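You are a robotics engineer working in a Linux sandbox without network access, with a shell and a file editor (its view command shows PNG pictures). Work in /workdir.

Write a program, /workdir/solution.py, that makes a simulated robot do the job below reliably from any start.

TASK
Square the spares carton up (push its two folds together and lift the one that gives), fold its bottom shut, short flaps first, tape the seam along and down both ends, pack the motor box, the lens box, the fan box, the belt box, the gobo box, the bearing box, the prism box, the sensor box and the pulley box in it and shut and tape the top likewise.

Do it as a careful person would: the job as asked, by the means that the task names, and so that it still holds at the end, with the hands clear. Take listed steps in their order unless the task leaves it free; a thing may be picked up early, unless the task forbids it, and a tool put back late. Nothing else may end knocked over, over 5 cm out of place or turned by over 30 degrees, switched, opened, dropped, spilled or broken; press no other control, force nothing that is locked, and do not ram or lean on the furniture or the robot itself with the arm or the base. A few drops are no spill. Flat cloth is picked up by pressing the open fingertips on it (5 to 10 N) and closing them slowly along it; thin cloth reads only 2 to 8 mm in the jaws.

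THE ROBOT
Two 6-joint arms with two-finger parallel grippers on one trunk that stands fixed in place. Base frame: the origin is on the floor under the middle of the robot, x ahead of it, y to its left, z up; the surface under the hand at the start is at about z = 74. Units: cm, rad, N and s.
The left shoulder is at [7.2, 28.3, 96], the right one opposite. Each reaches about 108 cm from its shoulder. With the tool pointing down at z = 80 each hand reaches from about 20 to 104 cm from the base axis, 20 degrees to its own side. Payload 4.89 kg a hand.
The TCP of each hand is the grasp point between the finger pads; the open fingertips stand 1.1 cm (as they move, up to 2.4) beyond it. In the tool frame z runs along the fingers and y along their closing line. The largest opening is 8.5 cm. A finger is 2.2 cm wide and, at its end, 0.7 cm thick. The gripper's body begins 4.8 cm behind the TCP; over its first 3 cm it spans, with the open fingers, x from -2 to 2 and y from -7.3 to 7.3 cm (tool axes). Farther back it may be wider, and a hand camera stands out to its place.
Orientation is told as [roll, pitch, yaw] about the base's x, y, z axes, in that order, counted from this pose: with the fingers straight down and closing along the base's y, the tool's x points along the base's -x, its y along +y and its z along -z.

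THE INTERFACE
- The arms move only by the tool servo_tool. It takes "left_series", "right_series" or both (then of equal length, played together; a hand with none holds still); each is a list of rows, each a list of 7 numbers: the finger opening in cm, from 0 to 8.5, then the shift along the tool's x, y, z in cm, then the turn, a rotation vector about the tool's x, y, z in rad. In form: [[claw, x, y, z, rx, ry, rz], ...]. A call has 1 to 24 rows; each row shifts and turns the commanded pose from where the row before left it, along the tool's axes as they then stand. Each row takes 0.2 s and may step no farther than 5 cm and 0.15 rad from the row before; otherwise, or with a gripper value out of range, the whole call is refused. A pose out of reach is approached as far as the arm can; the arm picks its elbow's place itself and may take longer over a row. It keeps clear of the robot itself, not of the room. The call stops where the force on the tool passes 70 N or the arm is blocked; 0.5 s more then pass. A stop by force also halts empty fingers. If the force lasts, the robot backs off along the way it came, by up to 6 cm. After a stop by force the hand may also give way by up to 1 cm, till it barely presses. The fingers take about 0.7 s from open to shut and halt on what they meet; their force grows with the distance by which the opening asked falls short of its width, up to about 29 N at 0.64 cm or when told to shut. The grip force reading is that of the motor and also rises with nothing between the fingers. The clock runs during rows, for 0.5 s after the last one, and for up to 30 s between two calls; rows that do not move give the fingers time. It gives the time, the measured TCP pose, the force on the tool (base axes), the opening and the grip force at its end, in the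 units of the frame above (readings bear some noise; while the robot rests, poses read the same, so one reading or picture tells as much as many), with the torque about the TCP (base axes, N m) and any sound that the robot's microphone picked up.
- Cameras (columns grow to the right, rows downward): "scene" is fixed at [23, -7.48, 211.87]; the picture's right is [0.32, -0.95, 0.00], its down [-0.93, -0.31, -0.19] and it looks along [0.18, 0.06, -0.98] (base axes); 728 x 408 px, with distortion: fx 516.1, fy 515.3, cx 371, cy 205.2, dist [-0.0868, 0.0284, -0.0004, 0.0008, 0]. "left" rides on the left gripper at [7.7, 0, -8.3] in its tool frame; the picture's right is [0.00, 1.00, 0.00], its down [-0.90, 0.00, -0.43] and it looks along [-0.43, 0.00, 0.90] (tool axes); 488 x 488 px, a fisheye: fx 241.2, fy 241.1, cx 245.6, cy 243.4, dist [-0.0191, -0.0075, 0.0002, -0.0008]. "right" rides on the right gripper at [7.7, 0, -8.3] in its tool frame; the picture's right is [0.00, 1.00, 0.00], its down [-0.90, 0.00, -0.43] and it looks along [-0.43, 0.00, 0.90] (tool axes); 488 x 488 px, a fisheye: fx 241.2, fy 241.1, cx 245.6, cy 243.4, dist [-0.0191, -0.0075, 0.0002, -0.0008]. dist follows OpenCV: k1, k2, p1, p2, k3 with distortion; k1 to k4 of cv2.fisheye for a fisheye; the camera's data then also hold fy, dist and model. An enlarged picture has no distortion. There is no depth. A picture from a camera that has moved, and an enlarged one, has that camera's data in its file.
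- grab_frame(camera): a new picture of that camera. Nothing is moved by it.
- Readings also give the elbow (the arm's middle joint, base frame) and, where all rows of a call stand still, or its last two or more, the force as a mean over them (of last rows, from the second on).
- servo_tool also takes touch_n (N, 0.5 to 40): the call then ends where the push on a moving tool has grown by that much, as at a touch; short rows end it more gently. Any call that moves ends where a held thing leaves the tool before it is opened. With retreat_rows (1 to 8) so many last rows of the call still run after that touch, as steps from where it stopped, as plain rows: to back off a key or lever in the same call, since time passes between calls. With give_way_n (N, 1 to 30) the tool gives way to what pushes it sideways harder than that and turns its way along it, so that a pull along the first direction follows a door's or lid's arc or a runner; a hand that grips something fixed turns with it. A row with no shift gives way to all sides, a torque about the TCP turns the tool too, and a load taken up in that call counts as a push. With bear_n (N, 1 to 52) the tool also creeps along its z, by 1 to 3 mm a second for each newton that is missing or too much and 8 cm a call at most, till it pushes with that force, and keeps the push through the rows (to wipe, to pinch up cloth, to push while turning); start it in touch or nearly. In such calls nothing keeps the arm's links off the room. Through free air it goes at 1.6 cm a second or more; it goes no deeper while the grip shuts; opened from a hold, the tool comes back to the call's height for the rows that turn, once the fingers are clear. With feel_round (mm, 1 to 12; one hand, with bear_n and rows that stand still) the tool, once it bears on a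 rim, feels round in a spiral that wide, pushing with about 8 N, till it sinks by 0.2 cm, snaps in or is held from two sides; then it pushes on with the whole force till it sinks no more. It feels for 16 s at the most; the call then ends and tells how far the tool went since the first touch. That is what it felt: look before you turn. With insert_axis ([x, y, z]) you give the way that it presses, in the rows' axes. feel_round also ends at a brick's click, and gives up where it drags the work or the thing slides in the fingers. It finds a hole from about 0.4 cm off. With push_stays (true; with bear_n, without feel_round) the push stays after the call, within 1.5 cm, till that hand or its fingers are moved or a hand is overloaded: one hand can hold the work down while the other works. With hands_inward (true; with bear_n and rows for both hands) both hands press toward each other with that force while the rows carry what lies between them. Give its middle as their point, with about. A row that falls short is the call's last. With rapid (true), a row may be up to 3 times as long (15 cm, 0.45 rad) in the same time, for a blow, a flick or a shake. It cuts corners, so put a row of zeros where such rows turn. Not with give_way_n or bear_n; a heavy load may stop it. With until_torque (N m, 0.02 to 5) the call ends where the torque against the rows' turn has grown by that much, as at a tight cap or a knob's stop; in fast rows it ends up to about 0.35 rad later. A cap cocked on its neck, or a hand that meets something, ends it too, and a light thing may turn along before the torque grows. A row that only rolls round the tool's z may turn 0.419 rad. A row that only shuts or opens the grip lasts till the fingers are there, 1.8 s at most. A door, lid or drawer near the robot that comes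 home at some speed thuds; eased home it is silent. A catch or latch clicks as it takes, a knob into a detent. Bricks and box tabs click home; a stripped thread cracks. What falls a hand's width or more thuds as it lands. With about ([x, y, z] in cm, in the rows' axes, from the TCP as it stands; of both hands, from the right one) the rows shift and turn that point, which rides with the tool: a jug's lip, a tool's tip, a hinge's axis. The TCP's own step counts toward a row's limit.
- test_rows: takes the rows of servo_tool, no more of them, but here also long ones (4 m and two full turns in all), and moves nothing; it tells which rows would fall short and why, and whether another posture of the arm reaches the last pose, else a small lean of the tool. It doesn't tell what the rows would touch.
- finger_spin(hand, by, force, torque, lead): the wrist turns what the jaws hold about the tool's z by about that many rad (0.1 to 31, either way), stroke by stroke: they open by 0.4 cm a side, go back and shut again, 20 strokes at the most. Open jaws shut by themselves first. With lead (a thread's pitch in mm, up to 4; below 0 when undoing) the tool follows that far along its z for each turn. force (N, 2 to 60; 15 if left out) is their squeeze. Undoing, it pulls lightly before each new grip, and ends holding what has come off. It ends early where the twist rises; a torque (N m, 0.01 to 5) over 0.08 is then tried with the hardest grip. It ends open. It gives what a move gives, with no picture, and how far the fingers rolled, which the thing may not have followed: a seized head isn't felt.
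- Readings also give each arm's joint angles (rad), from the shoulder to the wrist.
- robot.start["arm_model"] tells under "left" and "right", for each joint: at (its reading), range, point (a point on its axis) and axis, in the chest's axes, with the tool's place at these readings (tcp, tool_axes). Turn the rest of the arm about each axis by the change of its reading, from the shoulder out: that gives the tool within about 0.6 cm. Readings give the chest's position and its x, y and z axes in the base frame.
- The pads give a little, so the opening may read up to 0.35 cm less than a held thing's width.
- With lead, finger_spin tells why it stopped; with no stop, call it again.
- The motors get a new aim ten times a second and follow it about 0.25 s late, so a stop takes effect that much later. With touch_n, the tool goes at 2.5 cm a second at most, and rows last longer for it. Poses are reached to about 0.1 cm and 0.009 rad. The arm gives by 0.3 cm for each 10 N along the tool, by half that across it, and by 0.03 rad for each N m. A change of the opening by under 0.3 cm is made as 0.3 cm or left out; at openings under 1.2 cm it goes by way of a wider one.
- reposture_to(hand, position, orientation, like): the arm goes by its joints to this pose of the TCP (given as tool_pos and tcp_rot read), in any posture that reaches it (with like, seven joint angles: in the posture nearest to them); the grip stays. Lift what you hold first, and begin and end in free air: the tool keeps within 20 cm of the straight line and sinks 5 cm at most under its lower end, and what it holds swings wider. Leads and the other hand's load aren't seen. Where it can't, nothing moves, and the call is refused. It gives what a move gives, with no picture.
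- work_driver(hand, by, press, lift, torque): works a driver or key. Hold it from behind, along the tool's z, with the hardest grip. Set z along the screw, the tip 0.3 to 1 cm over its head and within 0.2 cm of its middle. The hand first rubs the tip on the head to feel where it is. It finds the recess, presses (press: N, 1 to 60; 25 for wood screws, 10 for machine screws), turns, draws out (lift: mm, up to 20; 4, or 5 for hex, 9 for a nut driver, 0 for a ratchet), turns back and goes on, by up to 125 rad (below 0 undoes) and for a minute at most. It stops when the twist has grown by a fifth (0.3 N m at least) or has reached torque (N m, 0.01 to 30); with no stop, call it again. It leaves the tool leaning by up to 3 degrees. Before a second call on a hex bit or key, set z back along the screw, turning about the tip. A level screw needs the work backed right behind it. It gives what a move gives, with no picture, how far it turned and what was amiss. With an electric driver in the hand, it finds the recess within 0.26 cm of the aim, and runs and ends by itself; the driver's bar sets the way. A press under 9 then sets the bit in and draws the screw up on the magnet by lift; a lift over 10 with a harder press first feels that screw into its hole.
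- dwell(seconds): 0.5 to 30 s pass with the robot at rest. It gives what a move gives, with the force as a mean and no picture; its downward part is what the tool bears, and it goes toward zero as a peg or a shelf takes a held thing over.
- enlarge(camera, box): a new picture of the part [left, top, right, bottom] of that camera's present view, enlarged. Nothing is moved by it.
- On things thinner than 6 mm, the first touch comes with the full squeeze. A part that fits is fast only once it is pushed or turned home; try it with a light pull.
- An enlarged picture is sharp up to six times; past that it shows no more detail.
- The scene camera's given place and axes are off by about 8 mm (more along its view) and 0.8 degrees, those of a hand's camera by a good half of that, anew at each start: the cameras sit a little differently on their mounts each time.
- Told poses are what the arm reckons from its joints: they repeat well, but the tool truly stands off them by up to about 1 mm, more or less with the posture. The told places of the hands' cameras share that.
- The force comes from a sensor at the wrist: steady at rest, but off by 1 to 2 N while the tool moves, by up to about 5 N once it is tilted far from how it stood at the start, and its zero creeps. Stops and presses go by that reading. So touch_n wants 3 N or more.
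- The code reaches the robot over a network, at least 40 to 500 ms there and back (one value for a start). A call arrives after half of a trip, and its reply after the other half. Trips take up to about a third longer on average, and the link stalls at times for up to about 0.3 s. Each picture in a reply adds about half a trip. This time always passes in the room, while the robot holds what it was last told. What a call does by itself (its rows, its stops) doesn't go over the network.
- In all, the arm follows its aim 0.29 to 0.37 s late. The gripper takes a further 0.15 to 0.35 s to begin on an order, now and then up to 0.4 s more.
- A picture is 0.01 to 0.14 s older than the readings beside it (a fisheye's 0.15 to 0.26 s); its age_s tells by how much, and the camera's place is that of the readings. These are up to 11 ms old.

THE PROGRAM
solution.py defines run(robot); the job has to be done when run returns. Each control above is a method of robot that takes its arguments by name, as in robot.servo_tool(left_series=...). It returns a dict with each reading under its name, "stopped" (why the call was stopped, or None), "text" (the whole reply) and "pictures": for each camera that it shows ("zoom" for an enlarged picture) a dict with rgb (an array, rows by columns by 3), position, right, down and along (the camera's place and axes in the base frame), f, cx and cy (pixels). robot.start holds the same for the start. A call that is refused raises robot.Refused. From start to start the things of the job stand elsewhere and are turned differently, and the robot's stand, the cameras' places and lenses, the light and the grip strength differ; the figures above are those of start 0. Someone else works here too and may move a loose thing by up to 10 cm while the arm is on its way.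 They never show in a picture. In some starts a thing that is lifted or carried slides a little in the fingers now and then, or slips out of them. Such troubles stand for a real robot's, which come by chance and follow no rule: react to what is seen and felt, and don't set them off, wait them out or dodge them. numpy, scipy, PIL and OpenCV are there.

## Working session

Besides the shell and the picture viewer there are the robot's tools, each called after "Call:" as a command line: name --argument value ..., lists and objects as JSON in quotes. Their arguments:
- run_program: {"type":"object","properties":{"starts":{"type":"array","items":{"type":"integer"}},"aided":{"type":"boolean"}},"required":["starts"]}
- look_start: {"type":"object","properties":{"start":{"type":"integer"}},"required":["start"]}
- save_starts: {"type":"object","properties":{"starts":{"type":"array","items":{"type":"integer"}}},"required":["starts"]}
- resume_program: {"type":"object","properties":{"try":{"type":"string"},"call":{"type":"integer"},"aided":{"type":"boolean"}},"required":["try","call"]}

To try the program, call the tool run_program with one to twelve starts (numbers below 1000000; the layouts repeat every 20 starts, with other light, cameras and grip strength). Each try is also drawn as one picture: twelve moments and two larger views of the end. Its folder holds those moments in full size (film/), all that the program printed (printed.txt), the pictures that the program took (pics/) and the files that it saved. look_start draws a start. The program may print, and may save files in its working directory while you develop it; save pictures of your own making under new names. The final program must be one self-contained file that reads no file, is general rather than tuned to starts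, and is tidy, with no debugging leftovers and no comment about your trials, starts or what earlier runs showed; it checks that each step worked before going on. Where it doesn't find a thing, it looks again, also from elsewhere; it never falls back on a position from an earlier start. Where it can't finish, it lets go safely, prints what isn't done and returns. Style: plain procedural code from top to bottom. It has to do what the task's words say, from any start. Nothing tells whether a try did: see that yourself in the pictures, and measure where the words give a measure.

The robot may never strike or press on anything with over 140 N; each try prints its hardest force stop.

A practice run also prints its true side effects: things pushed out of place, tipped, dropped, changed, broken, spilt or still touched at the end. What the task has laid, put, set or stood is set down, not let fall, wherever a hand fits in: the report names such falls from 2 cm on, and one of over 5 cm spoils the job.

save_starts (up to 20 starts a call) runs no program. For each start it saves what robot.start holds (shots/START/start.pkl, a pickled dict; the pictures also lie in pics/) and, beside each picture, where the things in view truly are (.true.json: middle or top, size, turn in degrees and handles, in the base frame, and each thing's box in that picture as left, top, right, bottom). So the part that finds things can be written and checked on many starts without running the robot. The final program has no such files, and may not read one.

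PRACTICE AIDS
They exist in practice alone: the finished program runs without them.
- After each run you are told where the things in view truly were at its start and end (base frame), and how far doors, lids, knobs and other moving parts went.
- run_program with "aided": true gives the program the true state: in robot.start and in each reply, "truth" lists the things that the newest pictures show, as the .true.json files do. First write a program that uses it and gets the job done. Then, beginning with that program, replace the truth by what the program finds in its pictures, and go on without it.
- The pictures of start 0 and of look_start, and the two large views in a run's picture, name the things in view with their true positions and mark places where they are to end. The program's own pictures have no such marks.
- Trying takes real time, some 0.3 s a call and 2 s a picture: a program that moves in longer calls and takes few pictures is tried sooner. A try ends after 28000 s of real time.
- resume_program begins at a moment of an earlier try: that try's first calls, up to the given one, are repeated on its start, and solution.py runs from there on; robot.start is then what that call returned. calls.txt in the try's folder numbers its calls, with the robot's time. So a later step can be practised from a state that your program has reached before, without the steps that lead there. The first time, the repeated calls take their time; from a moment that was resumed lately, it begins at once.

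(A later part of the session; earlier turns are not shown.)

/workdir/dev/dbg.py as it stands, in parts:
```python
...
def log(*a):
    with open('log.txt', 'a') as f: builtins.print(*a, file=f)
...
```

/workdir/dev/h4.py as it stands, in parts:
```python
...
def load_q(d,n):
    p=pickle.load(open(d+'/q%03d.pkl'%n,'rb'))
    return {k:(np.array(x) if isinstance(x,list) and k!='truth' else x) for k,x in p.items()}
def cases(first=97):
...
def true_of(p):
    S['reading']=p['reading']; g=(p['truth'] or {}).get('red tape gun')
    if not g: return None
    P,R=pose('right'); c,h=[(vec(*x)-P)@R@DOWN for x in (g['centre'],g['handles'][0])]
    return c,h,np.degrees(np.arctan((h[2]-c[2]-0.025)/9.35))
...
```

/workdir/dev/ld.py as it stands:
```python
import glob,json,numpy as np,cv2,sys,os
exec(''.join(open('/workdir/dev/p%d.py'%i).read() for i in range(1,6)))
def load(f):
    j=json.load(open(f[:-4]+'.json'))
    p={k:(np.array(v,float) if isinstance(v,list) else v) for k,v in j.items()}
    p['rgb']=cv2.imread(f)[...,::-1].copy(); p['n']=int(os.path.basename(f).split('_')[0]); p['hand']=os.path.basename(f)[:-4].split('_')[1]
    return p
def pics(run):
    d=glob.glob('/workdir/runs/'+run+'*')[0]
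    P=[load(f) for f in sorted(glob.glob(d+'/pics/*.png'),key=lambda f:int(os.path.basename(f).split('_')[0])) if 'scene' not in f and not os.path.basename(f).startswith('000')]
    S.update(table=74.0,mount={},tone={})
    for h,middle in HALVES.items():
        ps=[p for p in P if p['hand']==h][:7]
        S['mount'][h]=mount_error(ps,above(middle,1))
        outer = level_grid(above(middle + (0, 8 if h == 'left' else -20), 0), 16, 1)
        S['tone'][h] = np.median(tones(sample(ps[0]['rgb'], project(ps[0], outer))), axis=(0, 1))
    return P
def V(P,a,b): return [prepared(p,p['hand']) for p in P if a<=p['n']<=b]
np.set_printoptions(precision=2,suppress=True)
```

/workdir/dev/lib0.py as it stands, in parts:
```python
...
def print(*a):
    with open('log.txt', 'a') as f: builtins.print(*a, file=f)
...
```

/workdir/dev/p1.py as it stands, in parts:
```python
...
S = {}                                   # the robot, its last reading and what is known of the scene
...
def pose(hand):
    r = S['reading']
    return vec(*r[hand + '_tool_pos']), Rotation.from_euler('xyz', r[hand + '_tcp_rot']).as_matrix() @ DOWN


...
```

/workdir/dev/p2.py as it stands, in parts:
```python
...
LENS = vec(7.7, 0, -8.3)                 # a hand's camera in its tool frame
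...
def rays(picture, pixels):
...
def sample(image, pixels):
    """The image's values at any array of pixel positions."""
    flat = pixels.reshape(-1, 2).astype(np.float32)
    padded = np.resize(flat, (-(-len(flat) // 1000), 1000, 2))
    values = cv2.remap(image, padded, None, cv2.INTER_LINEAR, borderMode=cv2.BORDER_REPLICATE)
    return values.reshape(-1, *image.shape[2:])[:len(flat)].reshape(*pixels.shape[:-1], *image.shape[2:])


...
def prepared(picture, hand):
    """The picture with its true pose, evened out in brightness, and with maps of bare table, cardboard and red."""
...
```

View /tmp/m.png

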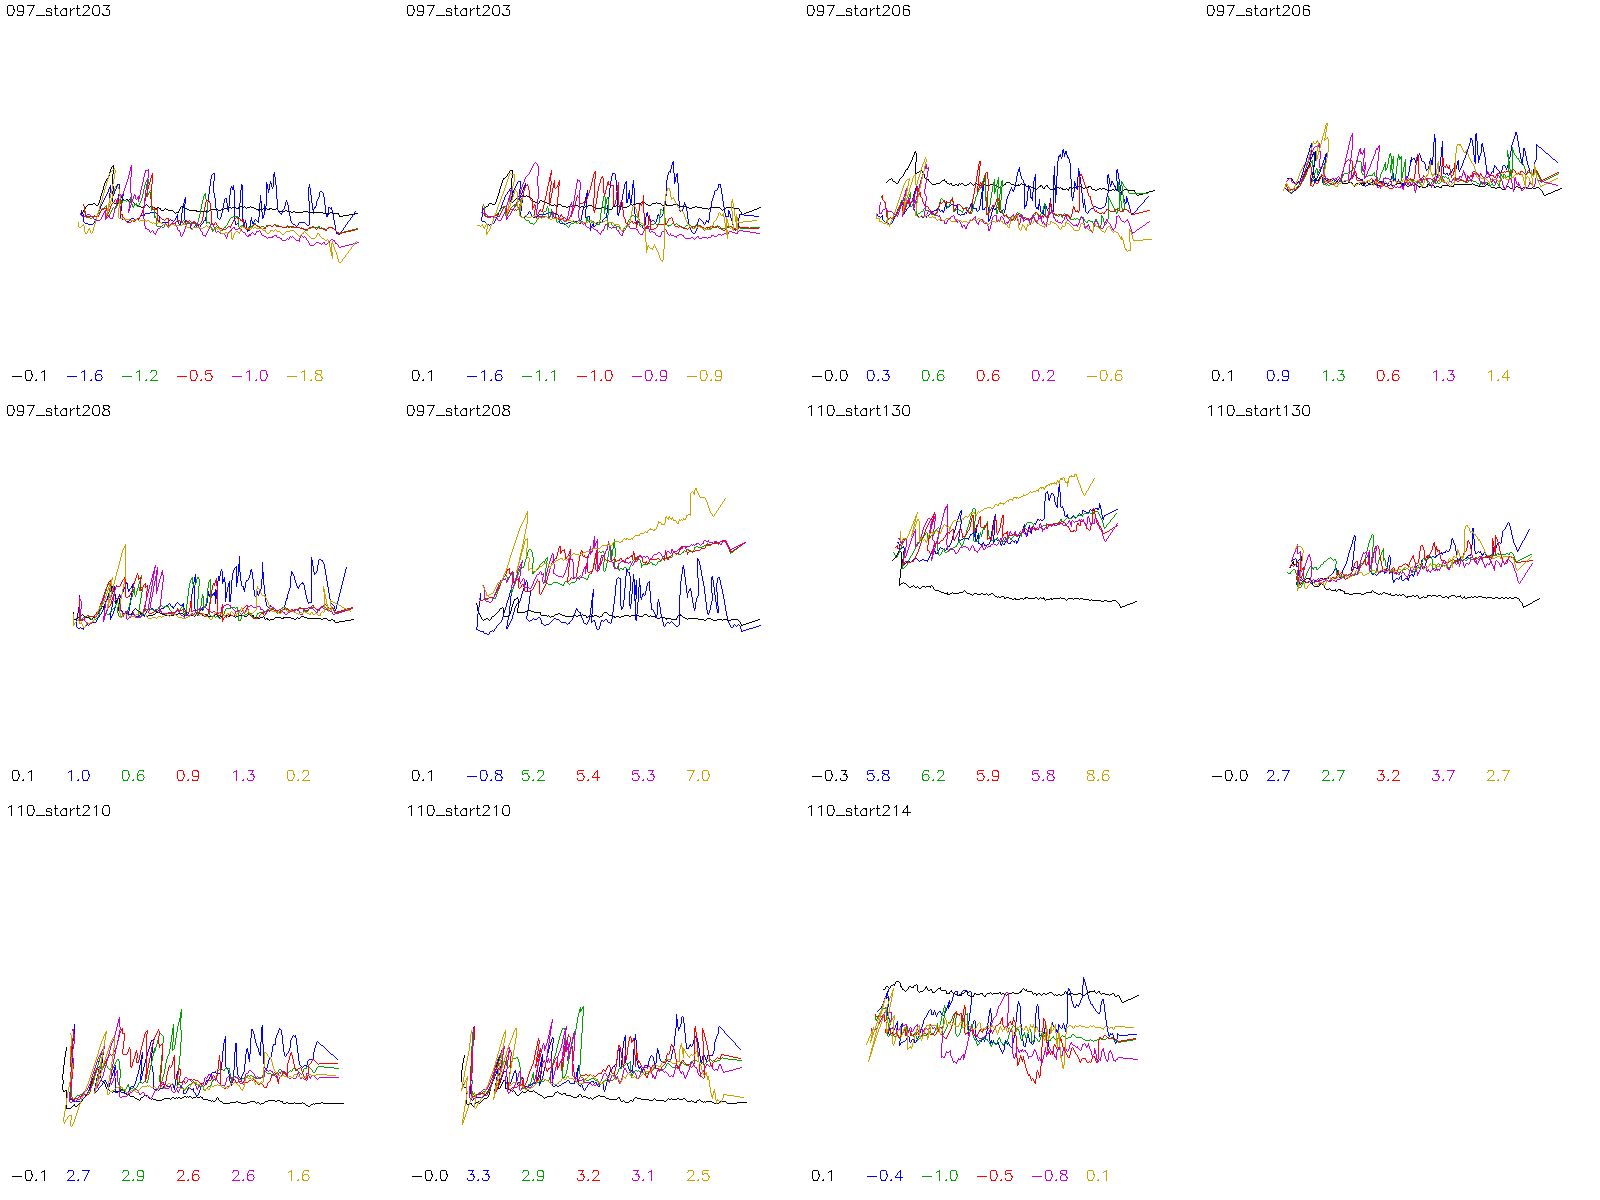

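```bash
cd /workdir/dev; cat > h6.py <<'E'
import pickle,numpy as np
from scipy.stats import theilslopes, siegelslopes
D=pickle.load(open('/tmp/hd.pkl','rb'))
def slope_of(b,u,lo):
    m=b>lo; m[0]=False
    return np.degrees(np.arctan(theilslopes(u[m],b[m])[0])) if m.sum()>20 else np.nan
def siegel(b,u,lo):
    m=b>lo; m[0]=False
    return np.degrees(np.arctan(siegelslopes(u[m],b[m])[0])) if m.sum()>20 else np.nan
R=[]
for d,seq in D:
    if not seq or seq[0][1] is None: continue
    q0,(b0,u0,l0),(c0,h0,t0)=seq[0]
    if abs(t0)>0.6: print('noref',d); continue
    for q,h,(c,hh,t) in seq[1:]:
        if h is None: continue
        b,u,l=h; slid=c[0]-c0[0]
        if slid>4 or abs(t)>16: continue
        off=(c[2]-0.10)-(14.3)*np.tan(np.radians(t))
        eff=-np.degrees(np.arcsin(off/(18.8+slid)))
        B,U=b[:105],u[:105]
        level,radius=np.median(u0[:105]),np.maximum(np.hypot(B,U),2.5)
        old=np.degrees(np.median(np.arctan2(U,B)-np.arcsin(np.clip(level/radius,-1,1))))
        R.append((d[14:],q,eff,t,old,slid,*[slope_of(b,u,lo)-slope_of(b0,u0,lo) for lo in (2.5,3.5,4.5)],siegel(b,u,3.5)-siegel(b0,u0,3.5),slope_of(b,u,3.5)))
A=np.array([r[2:] for r in R]); print(len(A))
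def rep(n,e): e=e[np.isfinite(e)]; print('%-22s mean %.2f sd %.2f min %.1f max %.1f n %d'%(n,e.mean(),e.std(),e.min(),e.max(),len(e)))
rep('old',A[:,2]-A[:,0])
for i,n in zip(range(4,9),('ts2.5','ts3.5','ts4.5','siegel','abs3.5')): rep(n+' vs t',A[:,i]-A[:,1]); rep(n+' vs eff',A[:,i]-A[:,0])
for i in range(4,8):
    m=np.isfinite(A[:,i]); X=np.column_stack([A[m,2],A[m,i],np.ones(m.sum())]); k=np.linalg.lstsq(X,A[m,0],rcond=None)[0]; rep('blend %s'%k.round(2),X@k-A[m,0])
e=A[:,5]-A[:,0]
for j in np.argsort(-abs(np.nan_to_num(e)))[:12]: print(R[j][:2],A[j].round(1))
print(); e=A[:,2]-A[:,0]
for j in np.argsort(-abs(np.nan_to_num(e)))[:14]: print(R[j][:2],A[j].round(1))
print('slid', np.sort(A[:,3])[-30:].round(1))
E
python3 h6.py
```

```text
357
old                    mean -0.18 sd 1.24 min -5.8 max 2.8 n 357
ts2.5 vs t             mean 0.76 sd 1.47 min -3.2 max 5.0 n 357
ts2.5 vs eff           mean 0.66 sd 1.50 min -3.4 max 4.8 n 357
ts3.5 vs t             mean 0.78 sd 1.60 min -3.4 max 5.7 n 357
ts3.5 vs eff           mean 0.68 sd 1.63 min -3.6 max 5.6 n 357
ts4.5 vs t             mean 0.91 sd 1.68 min -3.6 max 6.7 n 357
ts4.5 vs eff           mean 0.82 sd 1.71 min -4.7 max 6.7 n 357
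siegel vs t            mean 0.82 sd 1.56 min -3.1 max 5.3 n 357
siegel vs eff          mean 0.73 sd 1.59 min -4.3 max 5.3 n 357
abs3.5 vs t            mean 0.06 sd 1.57 min -4.2 max 4.6 n 357
abs3.5 vs eff          mean -0.03 sd 1.60 min -4.2 max 4.5 n 357
blend [0.7  0.09 0.41] mean -0.00 sd 0.91 min -4.1 max 2.3 n 357
blend [0.73 0.05 0.44] mean 0.00 sd 0.92 min -4.1 max 2.3 n 357
blend [0.75 0.03 0.47] mean 0.00 sd 0.92 min -4.2 max 2.3 n 357
blend [0.74 0.05 0.45] mean 0.00 sd 0.92 min -4.2 max 2.3 n 357
('097_start200', 799) [-0.9 -1.  -2.5  0.1  3.8  4.7  5.4  4.   3.6]
('101_start217', 695) [-0.8 -0.8 -1.1  0.   4.   4.4  4.5  4.5  3.2]
('097_start200', 330) [-3.1 -3.1 -4.7  0.   1.7  1.9  3.6  0.4  0.9]
('101_start212', 345) [0.4 0.4 1.2 0.2 4.8 5.  3.7 3.8 4.4]
('110_start130', 290) [ 8.1  8.4 10.4  1.1 12.1 12.6 13.2 13.1 11.5]
('101_start214', 277) [-3.1 -3.1 -3.9 -0.1  1.2  1.4  1.6  1.5  0.8]
('101_start218', 267) [-3.2 -3.3 -3.6 -0.1  1.2  1.2  1.4  1.3  0. ]
('102_start218', 292) [-2.  -2.  -2.7 -0.   1.8  2.1  2.7  2.4  1.1]
('101_start218', 659) [ 1.   0.4 -1.5  0.1  4.2  5.1  4.6  4.6  3.9]
('101_start217', 243) [-1.4 -1.4 -2.6 -0.1  3.   2.6  2.2  2.1  1.8]
('110_start210', 294) [0.9 0.7 1.1 0.2 5.8 4.9 4.  4.  4.1]
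('101_start214', 688) [-0.5 -0.7 -1.6 -0.   3.3  3.5  3.6  3.6  2.8]

('110_start214', 197) [ 0.6 -0.5 -5.2 -0.1 -2.  -3.  -4.1 -3.6 -3.2]
('110_start214', 221) [ 0.2 -0.8 -5.1 -0.1 -2.3 -2.2 -2.6 -2.1 -2.4]
('097_start206', 302) [ 1.3  0.2 -2.8  0.2 -0.1  0.1  0.5  0.2 -0.8]
('110_start214', 258) [ 1.1  0.1 -2.9  0.   0.3 -0.1 -0.1 -0.1 -0.3]
('110_start214', 194) [ 0.2 -1.  -3.8 -0.  -0.3 -0.7 -0.6 -0.5 -0.9]
('097_start206', 277) [ 1.6  0.6 -2.4  0.2 -0.2 -0.4 -0.5 -0.4 -1.2]
('110_start214', 291) [-0.6 -1.5 -4.4  0.   2.8  2.7  3.1  2.9  2.5]
('097_start206', 337) [ 0.4 -0.6 -3.2  0.1 -0.8 -0.7 -0.7 -0.5 -1.5]
('110_start214', 190) [ 0.8 -0.4 -2.8 -0.   1.3  0.6  1.5  1.7  0.4]
('097_start206', 363) [-0.7 -1.8 -4.1  0.1  1.   0.3 -0.3 -0.1 -0.5]
('097_start206', 280) [ 1.5  0.6 -1.8  0.2  0.3  0.5  0.9  0.8 -0.4]
('097_start206', 367) [-1.7 -2.8 -4.9  0.1 -3.  -3.6 -3.4 -3.7 -4.5]
('097_start204', 225) [3.1 2.3 0.  0.2 2.3 2.3 2.6 2.3 1.5]
('110_start127', 709) [11.9 12.4 14.7  1.1 12.  11.9 12.6 12.1 11.2]
slid [0.6 0.6 0.6 0.6 0.6 0.6 0.6 0.6 0.6 0.7 0.7 0.7 0.7 0.8 0.8 0.8 0.8 0.8
 0.8 0.8 0.8 0.9 0.9 1.1 1.1 1.1 1.1 1.1 1.1 1.2]
```

```bash
cd /workdir/dev; sed -n '96,127p' p2.py; cat > h7.py <<'E'
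from h4 import *
data=[]
for d,st,qs in cases(96):
    S.update(st); seq=[]
    for q in qs:
        p=load_q(d,q)
        if p['cam']!='right' or abs(p['reading']['right_finger_gap']-2.1)>0.4: continue
        t=true_of(p)
        if t is None: continue
        v=prepared(p,'right')
        seq.append((q,{k:x for k,x in v.items() if k in('rgb','smooth','red','position','right','down','along','f','fy','cx','cy','dist','model')},pose('right')[1],t))
        for k in('smooth','red'): seq[-1][1][k]=seq[-1][1][k].astype(np.float16)
    data.append((d,seq))
pickle.dump(data,open('/tmp/hv.pkl','wb'))
ims=[]
for d,seq in data:
    if '110_start214' in d or '097_start200' in d and len(ims)<8:
        for q,v,R,t in seq[:8]: ims.append(cv2.resize(v['rgb'][20:320,190:310,::-1],None,fx=1.6,fy=1.6,interpolation=cv2.INTER_CUBIC))
ims=(ims+[ims[0]*0]*16)[:16]
cv2.imwrite('/tmp/m.png',(255*(np.vstack([np.hstack(ims[:8]),np.hstack(ims[8:])])/255.)**0.6).astype(np.uint8))
E
python3 h7.py; free -m
```

```text
def tones(rgb):
    """Log ratios red/green and blue/green, which shadows hardly change."""
    logs = np.log(np.asarray(rgb, np.float32) + 8)
    return logs[..., [0, 2]] - logs[..., 1:2]


def ramp(values, zero, one):
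    return np.clip((values - zero) / (one - zero), 0, 1).astype(np.float32)


def prepared(picture, hand):
    """The picture with its true pose, evened out in brightness, and with maps of bare table, cardboard and red."""
    smooth = cv2.GaussianBlur(picture['rgb'].astype(np.float32), (0, 0), 0.6)
    red, blue = np.moveaxis(tones(smooth), -1, 0)
    table_red, table_blue = S['tone'][hand]
    blue = blue - table_blue
    bare = ramp(red / table_red, 0.4, 0.7) * ramp(np.abs(blue), 0.17, 0.09)
    even = smooth * (160 / np.average(smooth[..., 1], weights=bare + 0.01))
    return dict(corrected(picture, S['mount'][hand]), smooth=smooth, even=even, bare=bare,
                card=ramp(red - blue, 0.6 * table_red + 0.05, 0.3), red=ramp(red + blue, 0.15, 0.55))


def photo(hand):
    if S['moved']:
        rest()
    return call('grab_frame', camera=hand)['pictures'][hand]


def view(hand):
    return prepared(photo(hand), hand)


               total        used        free      shared  buff/cache   available
Mem:            3984         377        2321          13        1558        3607
Swap:              0           0           0
```

View /tmp/m.png

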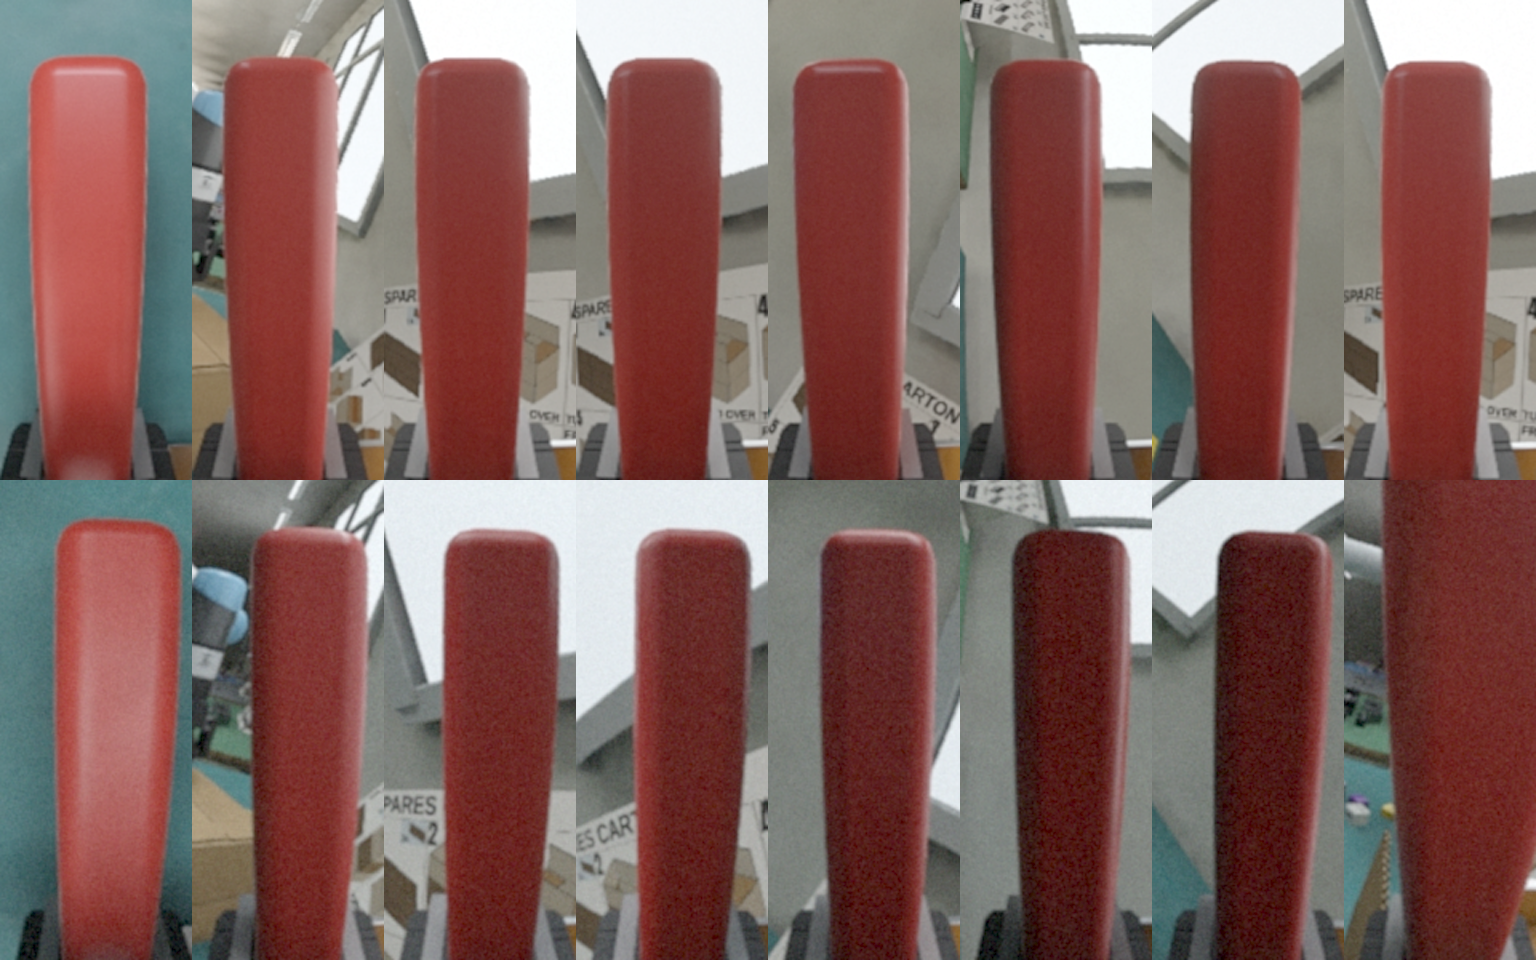

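```bash
cd /workdir/dev; cat > h8.py <<'E'
from ld import *
import pickle
from scipy.stats import theilslopes
D=pickle.load(open('/tmp/hv.pkl','rb'))
def prof(v,R,kind,last=285):
    red=v['red'].astype(np.float32); sm=v['smooth'].astype(np.float32)
    labels = cv2.connectedComponents((red > 0.5).astype(np.uint8))[1]
    counts = np.bincount(labels[80:260, 220:270].ravel(), minlength=2)[1:]
    handle = labels == counts.argmax() + 1
    lines = (handle.sum(1) > 40).argmax() + np.arange(15, 300)
    lines = lines[lines < last]
    if counts.max() < 300 or len(lines) < 20: return None
    sides = []
    for border, out in ((handle[lines].argmax(1), -1), (handle.shape[1] - handle[lines, ::-1].argmax(1), 1)):
        lo,hi={'old':(-3.5,7),'narrow':(-3.5,4),'green':(-3.5,5),'chroma':(-3.5,5),'rise':(-3.5,6),'area':(-3.5,4)}[kind]
        columns = border[:, None] - 0.5 + out * np.arange(lo,hi)
        profile = sample(sm, np.stack(np.broadcast_arrays(columns, lines[:, None]), -1))
        d=np.diff(profile,axis=1)
        if kind in('old','narrow'): weights = np.linalg.norm(d, axis=-1) ** 4 + 1e-6
        if kind=='green': weights=np.maximum(np.diff(np.log(profile[...,1]+8),axis=1),0)**4+1e-9
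        if kind=='rise': weights=np.maximum(d[...,1],0)**4+1e-9
        if kind=='chroma': weights=np.maximum(d[...,1]-d[...,0],0)**4+1e-9
        if kind=='area': weights=np.maximum(d[...,1]-0.5*d[...,0],0)**2+1e-9
        rim = np.average(columns[:, 1:] - out / 2, axis=1, weights=weights)
        ray = rays(v, np.column_stack([rim, lines - 15 * (lines == lines[0])])) @ R
        sides.append(ray / ray[:, 2:])
    depths = 2.2 / np.maximum(sides[1][:, 1] - sides[0][:, 1], 0.05)
    depths[0] = np.median(depths[1:16])
    points = LENS + (sides[0] + sides[1]) / 2 * depths[:, None]
    return points[:, 0], -points[:, 2]
def rep(n,e): e=e[np.isfinite(e)]; print('  %-28s mean %.2f sd %.2f min %.1f max %.1f'%(n,e.mean(),e.std(),e.min(),e.max()))
for kind in ('old','narrow','green','rise','chroma','area'):
    R=[]
    for d,seq in D:
        if not seq: continue
        q0,v,Rr,(c0,h0,t0)=seq[0]; h=prof(v,Rr,kind)
        if h is None or abs(t0)>0.6: continue
        b0,u0=h; s0=theilslopes(u0[1:],b0[1:])[0]
        for k,(q,v,Rr,(c,hh,t)) in enumerate(seq[1:]):
            h=prof(v,Rr,kind); slid=c[0]-c0[0]
            if h is None or slid>4 or abs(t)>16: continue
            b,u=h
            eff=-np.degrees(np.arcsin(((c[2]-0.10)-14.3*np.tan(np.radians(t)))/(18.8+slid)))
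            B,U=b[:105],u[:105]; level,radius=np.median(u0[:105]),np.maximum(np.hypot(B,U),2.5)
            old=np.degrees(np.median(np.arctan2(U,B)-np.arcsin(np.clip(level/radius,-1,1))))
            R.append((eff,t,old,np.degrees(np.arctan(theilslopes(u[1:],b[1:])[0])-np.arctan(s0)),k))
    A=np.array(R); A=A[np.isin(A[:,4],(2,3,4))]; print(kind,len(A))
    rep('level',A[:,2]-A[:,0]); rep('level clipped',np.maximum(A[:,2],0)-A[:,0]); rep('slope',A[:,3]-A[:,0])
    X=np.column_stack([A[:,2],A[:,3],np.ones(len(A))]); k=np.linalg.lstsq(X,A[:,0],rcond=None)[0]; rep('blend %s'%k.round(2),X@k-A[:,0])
    rep('half',(A[:,2]+A[:,3])/2-A[:,0]); rep('half clipped',np.maximum((A[:,2]+A[:,3])/2,-0.5)-A[:,0])
E
python3 h8.py
```

```text
old 135
  level                        mean -0.54 sd 1.21 min -5.8 max 2.1
  level clipped                mean 0.16 sd 0.83 min -2.6 max 2.1
  slope                        mean -0.22 sd 1.01 min -3.3 max 2.2
  blend [0.41 0.4  0.67]       mean 0.00 sd 0.77 min -2.9 max 1.4
  half                         mean -0.38 sd 0.99 min -4.2 max 1.6
  half clipped                 mean -0.02 sd 0.76 min -2.2 max 1.6
narrow 135
  level                        mean -0.68 sd 1.24 min -6.0 max 2.0
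  level clipped                mean 0.08 sd 0.85 min -2.9 max 2.0
  slope                        mean -0.12 sd 0.92 min -4.1 max 2.4
  blend [0.29 0.55 0.58]       mean -0.00 sd 0.78 min -3.2 max 1.5
  half                         mean -0.40 sd 0.99 min -4.2 max 1.8
  half clipped                 mean -0.04 sd 0.77 min -3.4 max 1.8
green 135
  level                        mean -0.53 sd 1.47 min -6.5 max 2.9
  level clipped                mean 0.20 sd 0.99 min -2.5 max 2.9
  slope                        mean -2.00 sd 1.09 min -5.5 max 1.3
  blend [0.26 0.54 1.61]       mean -0.00 sd 0.90 min -2.9 max 1.6
  half                         mean -1.27 sd 1.19 min -5.7 max 1.6
  half clipped                 mean -0.56 sd 1.00 min -3.4 max 1.6
rise 135
  level                        mean -0.11 sd 1.32 min -5.4 max 3.0
  level clipped                mean 0.39 sd 0.92 min -2.2 max 3.0
  slope                        mean -2.29 sd 1.04 min -5.8 max 0.7
  blend [0.32 0.51 1.53]       mean 0.00 sd 0.88 min -2.4 max 1.7
  half                         mean -1.20 sd 1.07 min -4.7 max 1.4
  half clipped                 mean -0.58 sd 0.96 min -3.2 max 1.4
chroma 135
  level                        mean -0.39 sd 1.15 min -4.8 max 1.9
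  level clipped                mean 0.22 sd 0.84 min -2.6 max 1.9
  slope                        mean -0.35 sd 0.76 min -3.3 max 1.6
  blend [0.21 0.66 0.57]       mean -0.00 sd 0.65 min -2.5 max 1.5
  half                         mean -0.37 sd 0.86 min -3.7 max 1.3
  half clipped                 mean -0.02 sd 0.71 min -3.0 max 1.3
area 135
  level                        mean -0.62 sd 1.31 min -5.6 max 2.2
  level clipped                mean 0.13 sd 0.90 min -2.9 max 2.2
  slope                        mean -1.60 sd 0.95 min -6.2 max 0.3
  blend [0.2  0.64 1.47]       mean -0.00 sd 0.81 min -3.7 max 1.6
  half                         mean -1.11 sd 1.06 min -4.9 max 1.1
  half clipped                 mean -0.46 sd 0.87 min -3.4 max 1.3
```

```bash
cd /workdir/dev; sed -i 's/cases(96)/cases(70)/' h7.py; sed -i '/^ims=/,$d' h7.py; python3 h7.py 2>&1 | tail -3; sed '/^for kind in/,$d' h8.py > h9.py; cat >> h9.py <<'E'
print(len(D))
for kind in ('old','chroma'):
    R=[];N=[]
    for d,seq in D:
        if not seq: continue
        q0,v,Rr,(c0,h0,t0)=seq[0]; h=prof(v,Rr,kind)
        if h is None or abs(t0)>0.6: continue
        b0,u0=h; l0=theilslopes(u0[1:],b0[1:],method='joint')[:2]
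        for k,(q,v,Rr,(c,hh,t)) in enumerate(seq[1:]):
            h=prof(v,Rr,kind); slid=np.hypot(c[0],c[2])-c0[0]
            if h is None or slid>4 or abs(t)>35: continue
            b,u=h; l=theilslopes(u[1:],b[1:],method='joint')[:2]
            tt=np.radians(t); eff=-np.degrees(np.arcsin(((c[2]-0.10)-14.3*np.sin(tt))/(18.8+slid)))
            B,U=b[:105],u[:105]; level,radius=np.median(u0[:105]),np.maximum(np.hypot(B,U),2.5)
            old=np.degrees(np.median(np.arctan2(U,B)-np.arcsin(np.clip(level/radius,-1,1))))
            R.append((eff,slid,k,old,*[np.degrees(np.arctan(np.polyval(np.subtract(l,l0),x)/x)) for x in (8,12,16,24,40)])); N.append((d[14:],q))
    A=np.array(R); m=np.isin(A[:,2],(2,3,4))|(A[:,1]>1.3); print(kind,m.sum(),(A[:,1]>1.3).sum())
    for i,n in zip(range(3,9),('old',8,12,16,24,40)):
        rep('%s'%n,A[m,i]-A[m,0]); rep('%s clip0'%n,np.maximum(A[m,i],0)-A[m,0])
    e=abs(np.maximum(A[:,6],0)-A[:,0])*m
    for j in np.argsort(-e)[:8]: print(N[j],A[j].round(1))
    for j in np.where(A[:,1]>1.3)[0][:14]: print(' slid',N[j],A[j].round(1))
E
python3 h9.py
```

```text
99
old 160 0
  old                          mean -0.48 sd 1.15 min -5.8 max 2.1
  old clip0                    mean 0.16 sd 0.80 min -2.6 max 2.1
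  8                            mean -0.49 sd 1.16 min -5.4 max 2.5
  8 clip0                      mean 0.16 sd 0.81 min -2.6 max 2.5
  12                           mean -0.35 sd 1.00 min -4.5 max 2.0
  12 clip0                     mean 0.18 sd 0.77 min -1.8 max 2.0
  16                           mean -0.29 sd 0.96 min -4.0 max 1.8
  16 clip0                     mean 0.20 sd 0.77 min -2.1 max 1.8
  24                           mean -0.22 sd 0.94 min -3.5 max 1.9
  24 clip0                     mean 0.22 sd 0.78 min -2.4 max 1.9
  40                           mean -0.16 sd 0.95 min -3.2 max 2.0
  40 clip0                     mean 0.25 sd 0.81 min -2.6 max 2.0
('097_start211', 653) [2.8 0.1 3.  1.5 1.6 1.  0.7 0.4 0.1]
('110_start306', 306) [ 9.7  0.9  4.  11.2 11.2 11.4 11.5 11.7 11.7]
('101_start214', 250) [-1.8  0.   4.  -2.6 -2.6 -2.1 -1.8 -1.5 -1.3]
('110_start127', 676) [11.7  0.6  4.  13.8 14.3 13.8 13.5 13.2 13. ]
('110_start130', 264) [ 8.3  1.1  4.  10.4 10.4 10.1 10.   9.9  9.7]
('097_start203', 295) [-1.7 -0.1  4.  -1.7 -2.  -1.7 -1.6 -1.5 -1.4]
('110_start306', 817) [ 1.5  0.6  3.   0.5  0.5  0.2 -0.  -0.2 -0.3]
('097_start206', 280) [ 1.5  0.2  2.  -1.8 -2.1 -1.3 -0.9 -0.6 -0.2]
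chroma 160 0
  old                          mean -0.42 sd 1.10 min -4.8 max 2.1
  old clip0                    mean 0.15 sd 0.85 min -2.6 max 2.1
  8                            mean -0.39 sd 1.13 min -4.8 max 2.4
  8 clip0                      mean 0.19 sd 0.85 min -2.6 max 2.4
  12                           mean -0.37 sd 0.92 min -4.0 max 1.7
  12 clip0                     mean 0.16 sd 0.76 min -2.1 max 1.8
  16                           mean -0.37 sd 0.84 min -3.7 max 1.4
  16 clip0                     mean 0.15 sd 0.74 min -2.3 max 1.8
  24                           mean -0.36 sd 0.79 min -3.3 max 1.3
  24 clip0                     mean 0.14 sd 0.74 min -2.6 max 1.8
  40                           mean -0.35 sd 0.77 min -3.1 max 1.3
  40 clip0                     mean 0.13 sd 0.75 min -2.9 max 1.8
('101_start212', 736) [2.9 0.2 4.  0.3 1.7 1.  0.7 0.3 0. ]
('097_start204', 228) [2.6 0.2 2.  0.2 0.  0.5 0.8 1.1 1.3]
('101_start214', 250) [-1.8  0.   4.  -3.  -3.  -3.  -3.1 -3.1 -3.1]
('097_start203', 295) [-1.7 -0.1  4.  -2.3 -2.2 -2.2 -2.2 -2.1 -2.1]
('097_start206', 280) [ 1.5  0.2  2.  -1.7 -1.9 -1.1 -0.8 -0.4 -0.1]
('101_start218', 241) [-1.5 -0.   4.  -2.6 -2.8 -1.9 -1.5 -1.  -0.7]
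('097_start201', 303) [-1.4 -0.   4.  -2.7 -2.7 -2.6 -2.5 -2.4 -2.4]
('089_start131', 290) [-1.4  0.1  2.  -3.  -2.9 -2.9 -2.8 -2.8 -2.8]
```

```bash
cd /workdir/dev; grep -n -B6 -A8 'SHORT' ../runs/110_start306/log.txt | cut -c1-330; grep -h SHORT ../runs/{08,09,10,11}*/log.txt | grep -v 110_start214 | cut -c1-200 | head -5; grep -c SHORT ../runs/{08,09,10,11}*/log.txt | grep -v ':0'; cat dry.py | head -70
```

```text
60-     roll #280 2.2 10.6,0.0@70:0.2/1.9 10.6,0.0@70:0.5/1.6 10.6,0.0@70:-0.5/1.3 10.6,0.0@70:1.4/1.1 10.6,0.0@70:7.1/0.9 10.4,0.0@70:10.0/0.9 10.0,0.0@70:7.1/0.9 9.0,0.0@70:9.9/0.9 8.0,0.0@70:8.8/0.9r
61-#281 servo t489 L [46.6 -8.9 97.9] [ 0.   0.1 -0.5] 7.04 R [ 53.2 -18.  111.8] [ 4.2 -1.6  2.6] 2.2 stopped in row 3 (left hand): the held thing left the tool;  
62-     roll #290 2.2 6.5,0.0@66:10.3/0.9r 4.5,0.0@66:10.0/1.0r 2.0,0.0@66:7.0/0.9r -0.5,0.0@66:10.2/0.9r -3.0,0.0@66:9.6/1.0r -5.5,0.0@66:8.9/1.0r -8.0,0.0@66:9.3/1.0r -9.5,0.0@66:9.4/1.0
63-     roll #292 2.2 -10.0,0.0@50:6.1/1.0r -10.0,0.0@30:6.7/1.2
64-  press('left', 28) #298 -> -0.12147115427556959
65-     roll #300 2.2 -11.0,0.0@30:3.3/1.0 -11.8,0.0@30:-0.3/0.8
66:#302 SHORT t520 L [ 53.5 -19.9  92.8] [-3.   4.7 25.2] 7.48 R [ 34.9   8.4 104.8] [ 5.7 -1.8 -3.4] 2.2   the right hand fell short {} [1.073, 0.169, 0.0, 1.965, 0.443, -2.229, -0.981]
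67-TROUBLE #302 a move was stopped: the right hand fell short go:186 < tape_left_end:1412 < tape_seam:1437 < seal:1481 < shut_bottom:1593 < run:1625
68-#303 servo t521 L [ 54.1 -19.5  98.6] [ 0.   0.6 -0.7] 7.04 R [ 35.    8.4 104.7] [ 5.  -1.6 -3.3] 2.2 stopped in row 3 (left hand): the held thing left the tool;  
69-   slide #306 0.86 11.2 true 0.85 10.1
70-#308 servo t531 L [ 64.6   3.1 104. ] [-0.2  0.6  0.3] 7.0 R [ 63.1 -34.2 104.2] [ 5.8 -1.  -2.7] 2.2  snap
71-   slide #310 1.13 12.4 true 1.13 10.6
72-   slide #314 1.15 12.4 true 1.04 10.7
73-== tape_seam1 at #314 t537 mine [ 50.22 -14.88 -56.48] true [43.9, -19.4, 86.4] -55.0 90 in [50.2, -15.0, 90.6] -55.0 bbf=90 bw=92 fbf=90 lbf=90 lw=88 rbf=90 rw=88
74-== put_gun_back1 at #320 t555 mine [ 50.22 -14.88 -56.48] true [43.9, -19.4, 86.4] -55.0 90 in [50.2, -15.0, 90.6] -55.0 bbf=90 bw=92 fbf=90 lbf=90 lw=88 rbf=90 rw=88
--
78-== is_taped1 at #337 t575 mine [ 50.33 -15.22 -55.58] true [43.9, -19.4, 86.4] -55.0 90 in [50.2, -15.0, 90.6] -55.0 bbf=90 bw=92 fbf=90 lbf=90 lw=88 rbf=90 rw=88
79-     -> False 
80-  press('right', 22) #340 -> -0.18952012950541908
81-  press('left', 26) #345 -> -0.10766204233089607
82-== fold_long_flaps2 at #346 t599 mine [ 50.33 -15.22 -55.58] true [44.0, -19.4, 86.4] -55.0 90 in [50.3, -15.0, 90.6] -55.0 bbf=90 bw=92 fbf=90 lbf=90 lw=88 rbf=90 rw=88
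83-     -> True 
84:#349 SHORT t603 L [46.3 -9.5 92.8] [-4.7  4.9 23.6] 7.44 R [ 57.8 -24.7 112.8] [ 0.3 -0.4 -0.3] 0.0   the right hand fell short {'right': array([ 57.1, -24.9, 113.1])} [-0.124, 0.257, 0.0, 1.321, 1.124, 1.14, -2.405]
85-  look_at_carton() #353 -> 0
86-  look_at_gun() #360 -> [ 63.5  -65.71  18.08]
87-   slide #370 0.25 5.3 true 0.07 4.5
88-== take_gun2 at #370 t636 mine [ 50.4  -14.96 -56.17] true [44.0, -19.4, 86.4] -55.0 90 in [50.4, -15.0, 90.6] -55.0 bbf=90 bw=92 fbf=90 lbf=90 lw=88 rbf=90 rw=88
89-     -> True 
90-   slide #374 0.22 4.1 true 0.09 4.5
91-   slide #377 0.23 4.3 true 0.11 4.7
92-     roll #391 2.28 11.3,-4.5@125:0.4/1.9 11.3,-4.5@125:0.7/1.6 11.3,-4.5@125:3.2/1.3 11.3,-4.5@125:5.0/1.1r 11.3,-3.9@125:4.1/1.0 11.3,-3.3@123:3.7/0.9r 11.3,-2.6@118:4.6/0.8 11.3,-2.0@113:4.2/0.7 11.3,-1.3@110:4.4/0.6 11.3,-0.7@110:4.4/0.5r 11.3,-0.0@110:3.9/0.4 11.3,0.6@110:2.9/0.2r
#474 SHORT t895 L [ 48.  24. 104.] [-0.7 -0.5  0.6] 7.03 R [ 63.5 -56.   97.3] [-1.7 -0.6 -2.7] 3.4   the right hand fell short {'right': array([ 63.8, -55.9,  96. ])} [-0.649, 0.148, 0.0, 2.044, 2.49
#454 SHORT t840 L [ 48.   24.1 104. ] [-0.6 -0.7  0.3] 7.03 R [ 80.  -78.7 112.3] [-0.8  0.3 -4.1] 3.4   the right hand fell short {} [-0.623, 1.045, 0.0, 0.019, 1.086, 1.573, -2.983]
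#291 SHORT t570 L [ 48.  24. 104.] [-0.2 -0.2  0.3] 7.03 R [ 44.6 -63.1  81.3] [-1.4 -0.1 -0.9] 5.56   the right hand fell short {'right': array([ 44.8, -62.8,  80.5])} [-0.565, 0.611, 0.0, 2.583, 3.8
#295 SHORT t578 L [ 48.  24. 104.] [-0.1 -0.2  0. ] 7.03 R [ 52.7 -57.8 103.2] [-0.7 -0.2  0.5] 5.56   the right hand fell short {'right': array([ 52.2, -57.7, 103.8])} [-0.702, 0.066, 0.0, 1.761, 1.6
#89 SHORT t149 L [81.5 -5.  96.4] [ 0.   0.7 -0.2] 5.96 R [ 48. -54. 104.] [-0.2  0.6  0.1] 8.53   the left hand fell short {'left': array([82.5, -5.9, 96.6])} [0.407, 1.255, 0.0, 0.019, 1.276, 1.576,
../runs/080_start122/log.txt:1
../runs/082_start122/log.txt:1
../runs/086_start122/log.txt:2
../runs/089_start108/log.txt:2
../runs/091_start133/log.txt:1
../runs/097_start202/log.txt:1
../runs/097_start203/log.txt:1
../runs/097_start207/log.txt:1
../runs/097_start208/log.txt:2
../runs/110_start127/log.txt:1
../runs/110_start214/log.txt:18
../runs/110_start306/log.txt:2
import pickle,numpy as np
for f in ('p1.py','p2.py','p3.py','p4.py'): exec(open('/workdir/dev/'+f).read())
np.set_printoptions(precision=2,suppress=True,linewidth=170)
Rot=Rotation; A=vec
exec(open('/workdir/dev/kin.py').read())
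_st=pickle.load(open('/workdir/shots/19/start.pkl','rb'))
K=arm_setup(_st['arm_model'],np.array(_st['chest position']))
R0=DOWN; GRIP=A(-4.65,-1.67,-0.08)
_o=open('/workdir/dev/off.py').read(); exec(_o[_o.index('def caps'):])
S['table']=74.0; Q={h:K[h]['at'].copy() for h in HANDS}; GUN=[False]
def leaf(C):
    best=(99,'')
    for a,b,r,n in C:
        for t in np.linspace(0,1,6):
            p=a+(b-a)*t; dy=max(-47-p[1],p[1]-13,0)
            d2=segd(A(p[0],0,p[2]),A(p[0],1e-3,p[2]),A(68.5,0,74),A(78.2,0,100.5))
            inside=p[2]<100.5 and p[0]>68.5+(p[2]-74)*9.7/26.5
            best=min(best,((dy if inside and dy else -d2 if inside else np.hypot(dy,d2))-r,n))
    return best
def low(C): return min((min(a[2],b[2])-r-74,n) for a,b,r,n in C[3:] if n not in ('fing','nose'))
def trunk(C): return clear(C[4:],[(A(0,-36,88),A(0,36,88),8,'bar')])
def check(tag,**ways):
    ways={h:[w] if isinstance(w,tuple) else w for h,w in ways.items()}
    S['aim']={h:fk(K[h],Q[h])[:2] for h in HANDS}; S['opening']={h:0 for h in HANDS}
    path,lead=plan(ways,2.5,0.1); W={}
    for i in range(1,len(lead)+1):
        for h in ways:
            q,ok=ik(K[h],*path[h][i][:2],Q[h]); W.setdefault(h+' jump',[]).append((-np.abs(q-Q[h]).max() if ok else -9,'')); Q[h]=q
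        note(W,ways)
    show(tag,W,ways)
def note(W,hands):
    C={h:caps(h,Q[h],GUN[0] and h=='right') for h in HANDS}
    for h in hands:
        for n,f in (('self',selfclear),('leaf',leaf),('low',low)): W.setdefault(h+' '+n,[]).append(f(C[h]))
        W.setdefault(h+' lim',[]).append(margin(h,Q[h])); W.setdefault(h+' j5',[]).append((abs(np.sin(Q[h][4])),''))
    W.setdefault('both',[]).append(clear(C['left'][3:],C['right']))
def show(tag,W,hands):
    print('%-14s'%tag,'both %.1f %s'%min(W['both']))
    for h in hands: print('     ',h[0],' '.join('%s %.1f %s|'%(n,*min(W[h+' '+n])) for n in ('self','leaf','low','lim','j5','jump') if h+' '+n in W),Q[h])
def swing(tag,p,R,like):
    q,ok=ik(K['right'],p,R,np.delete(like,2)); q0=Q['right']; W={}; tr=[]
    for t in np.linspace(0,1,20): Q['right']=q0+(q-q0)*t; note(W,['right']); tr.append(fk(K['right'],Q['right'])[0])
    show(tag+('' if ok else ' BAD'),W,['right'])
```

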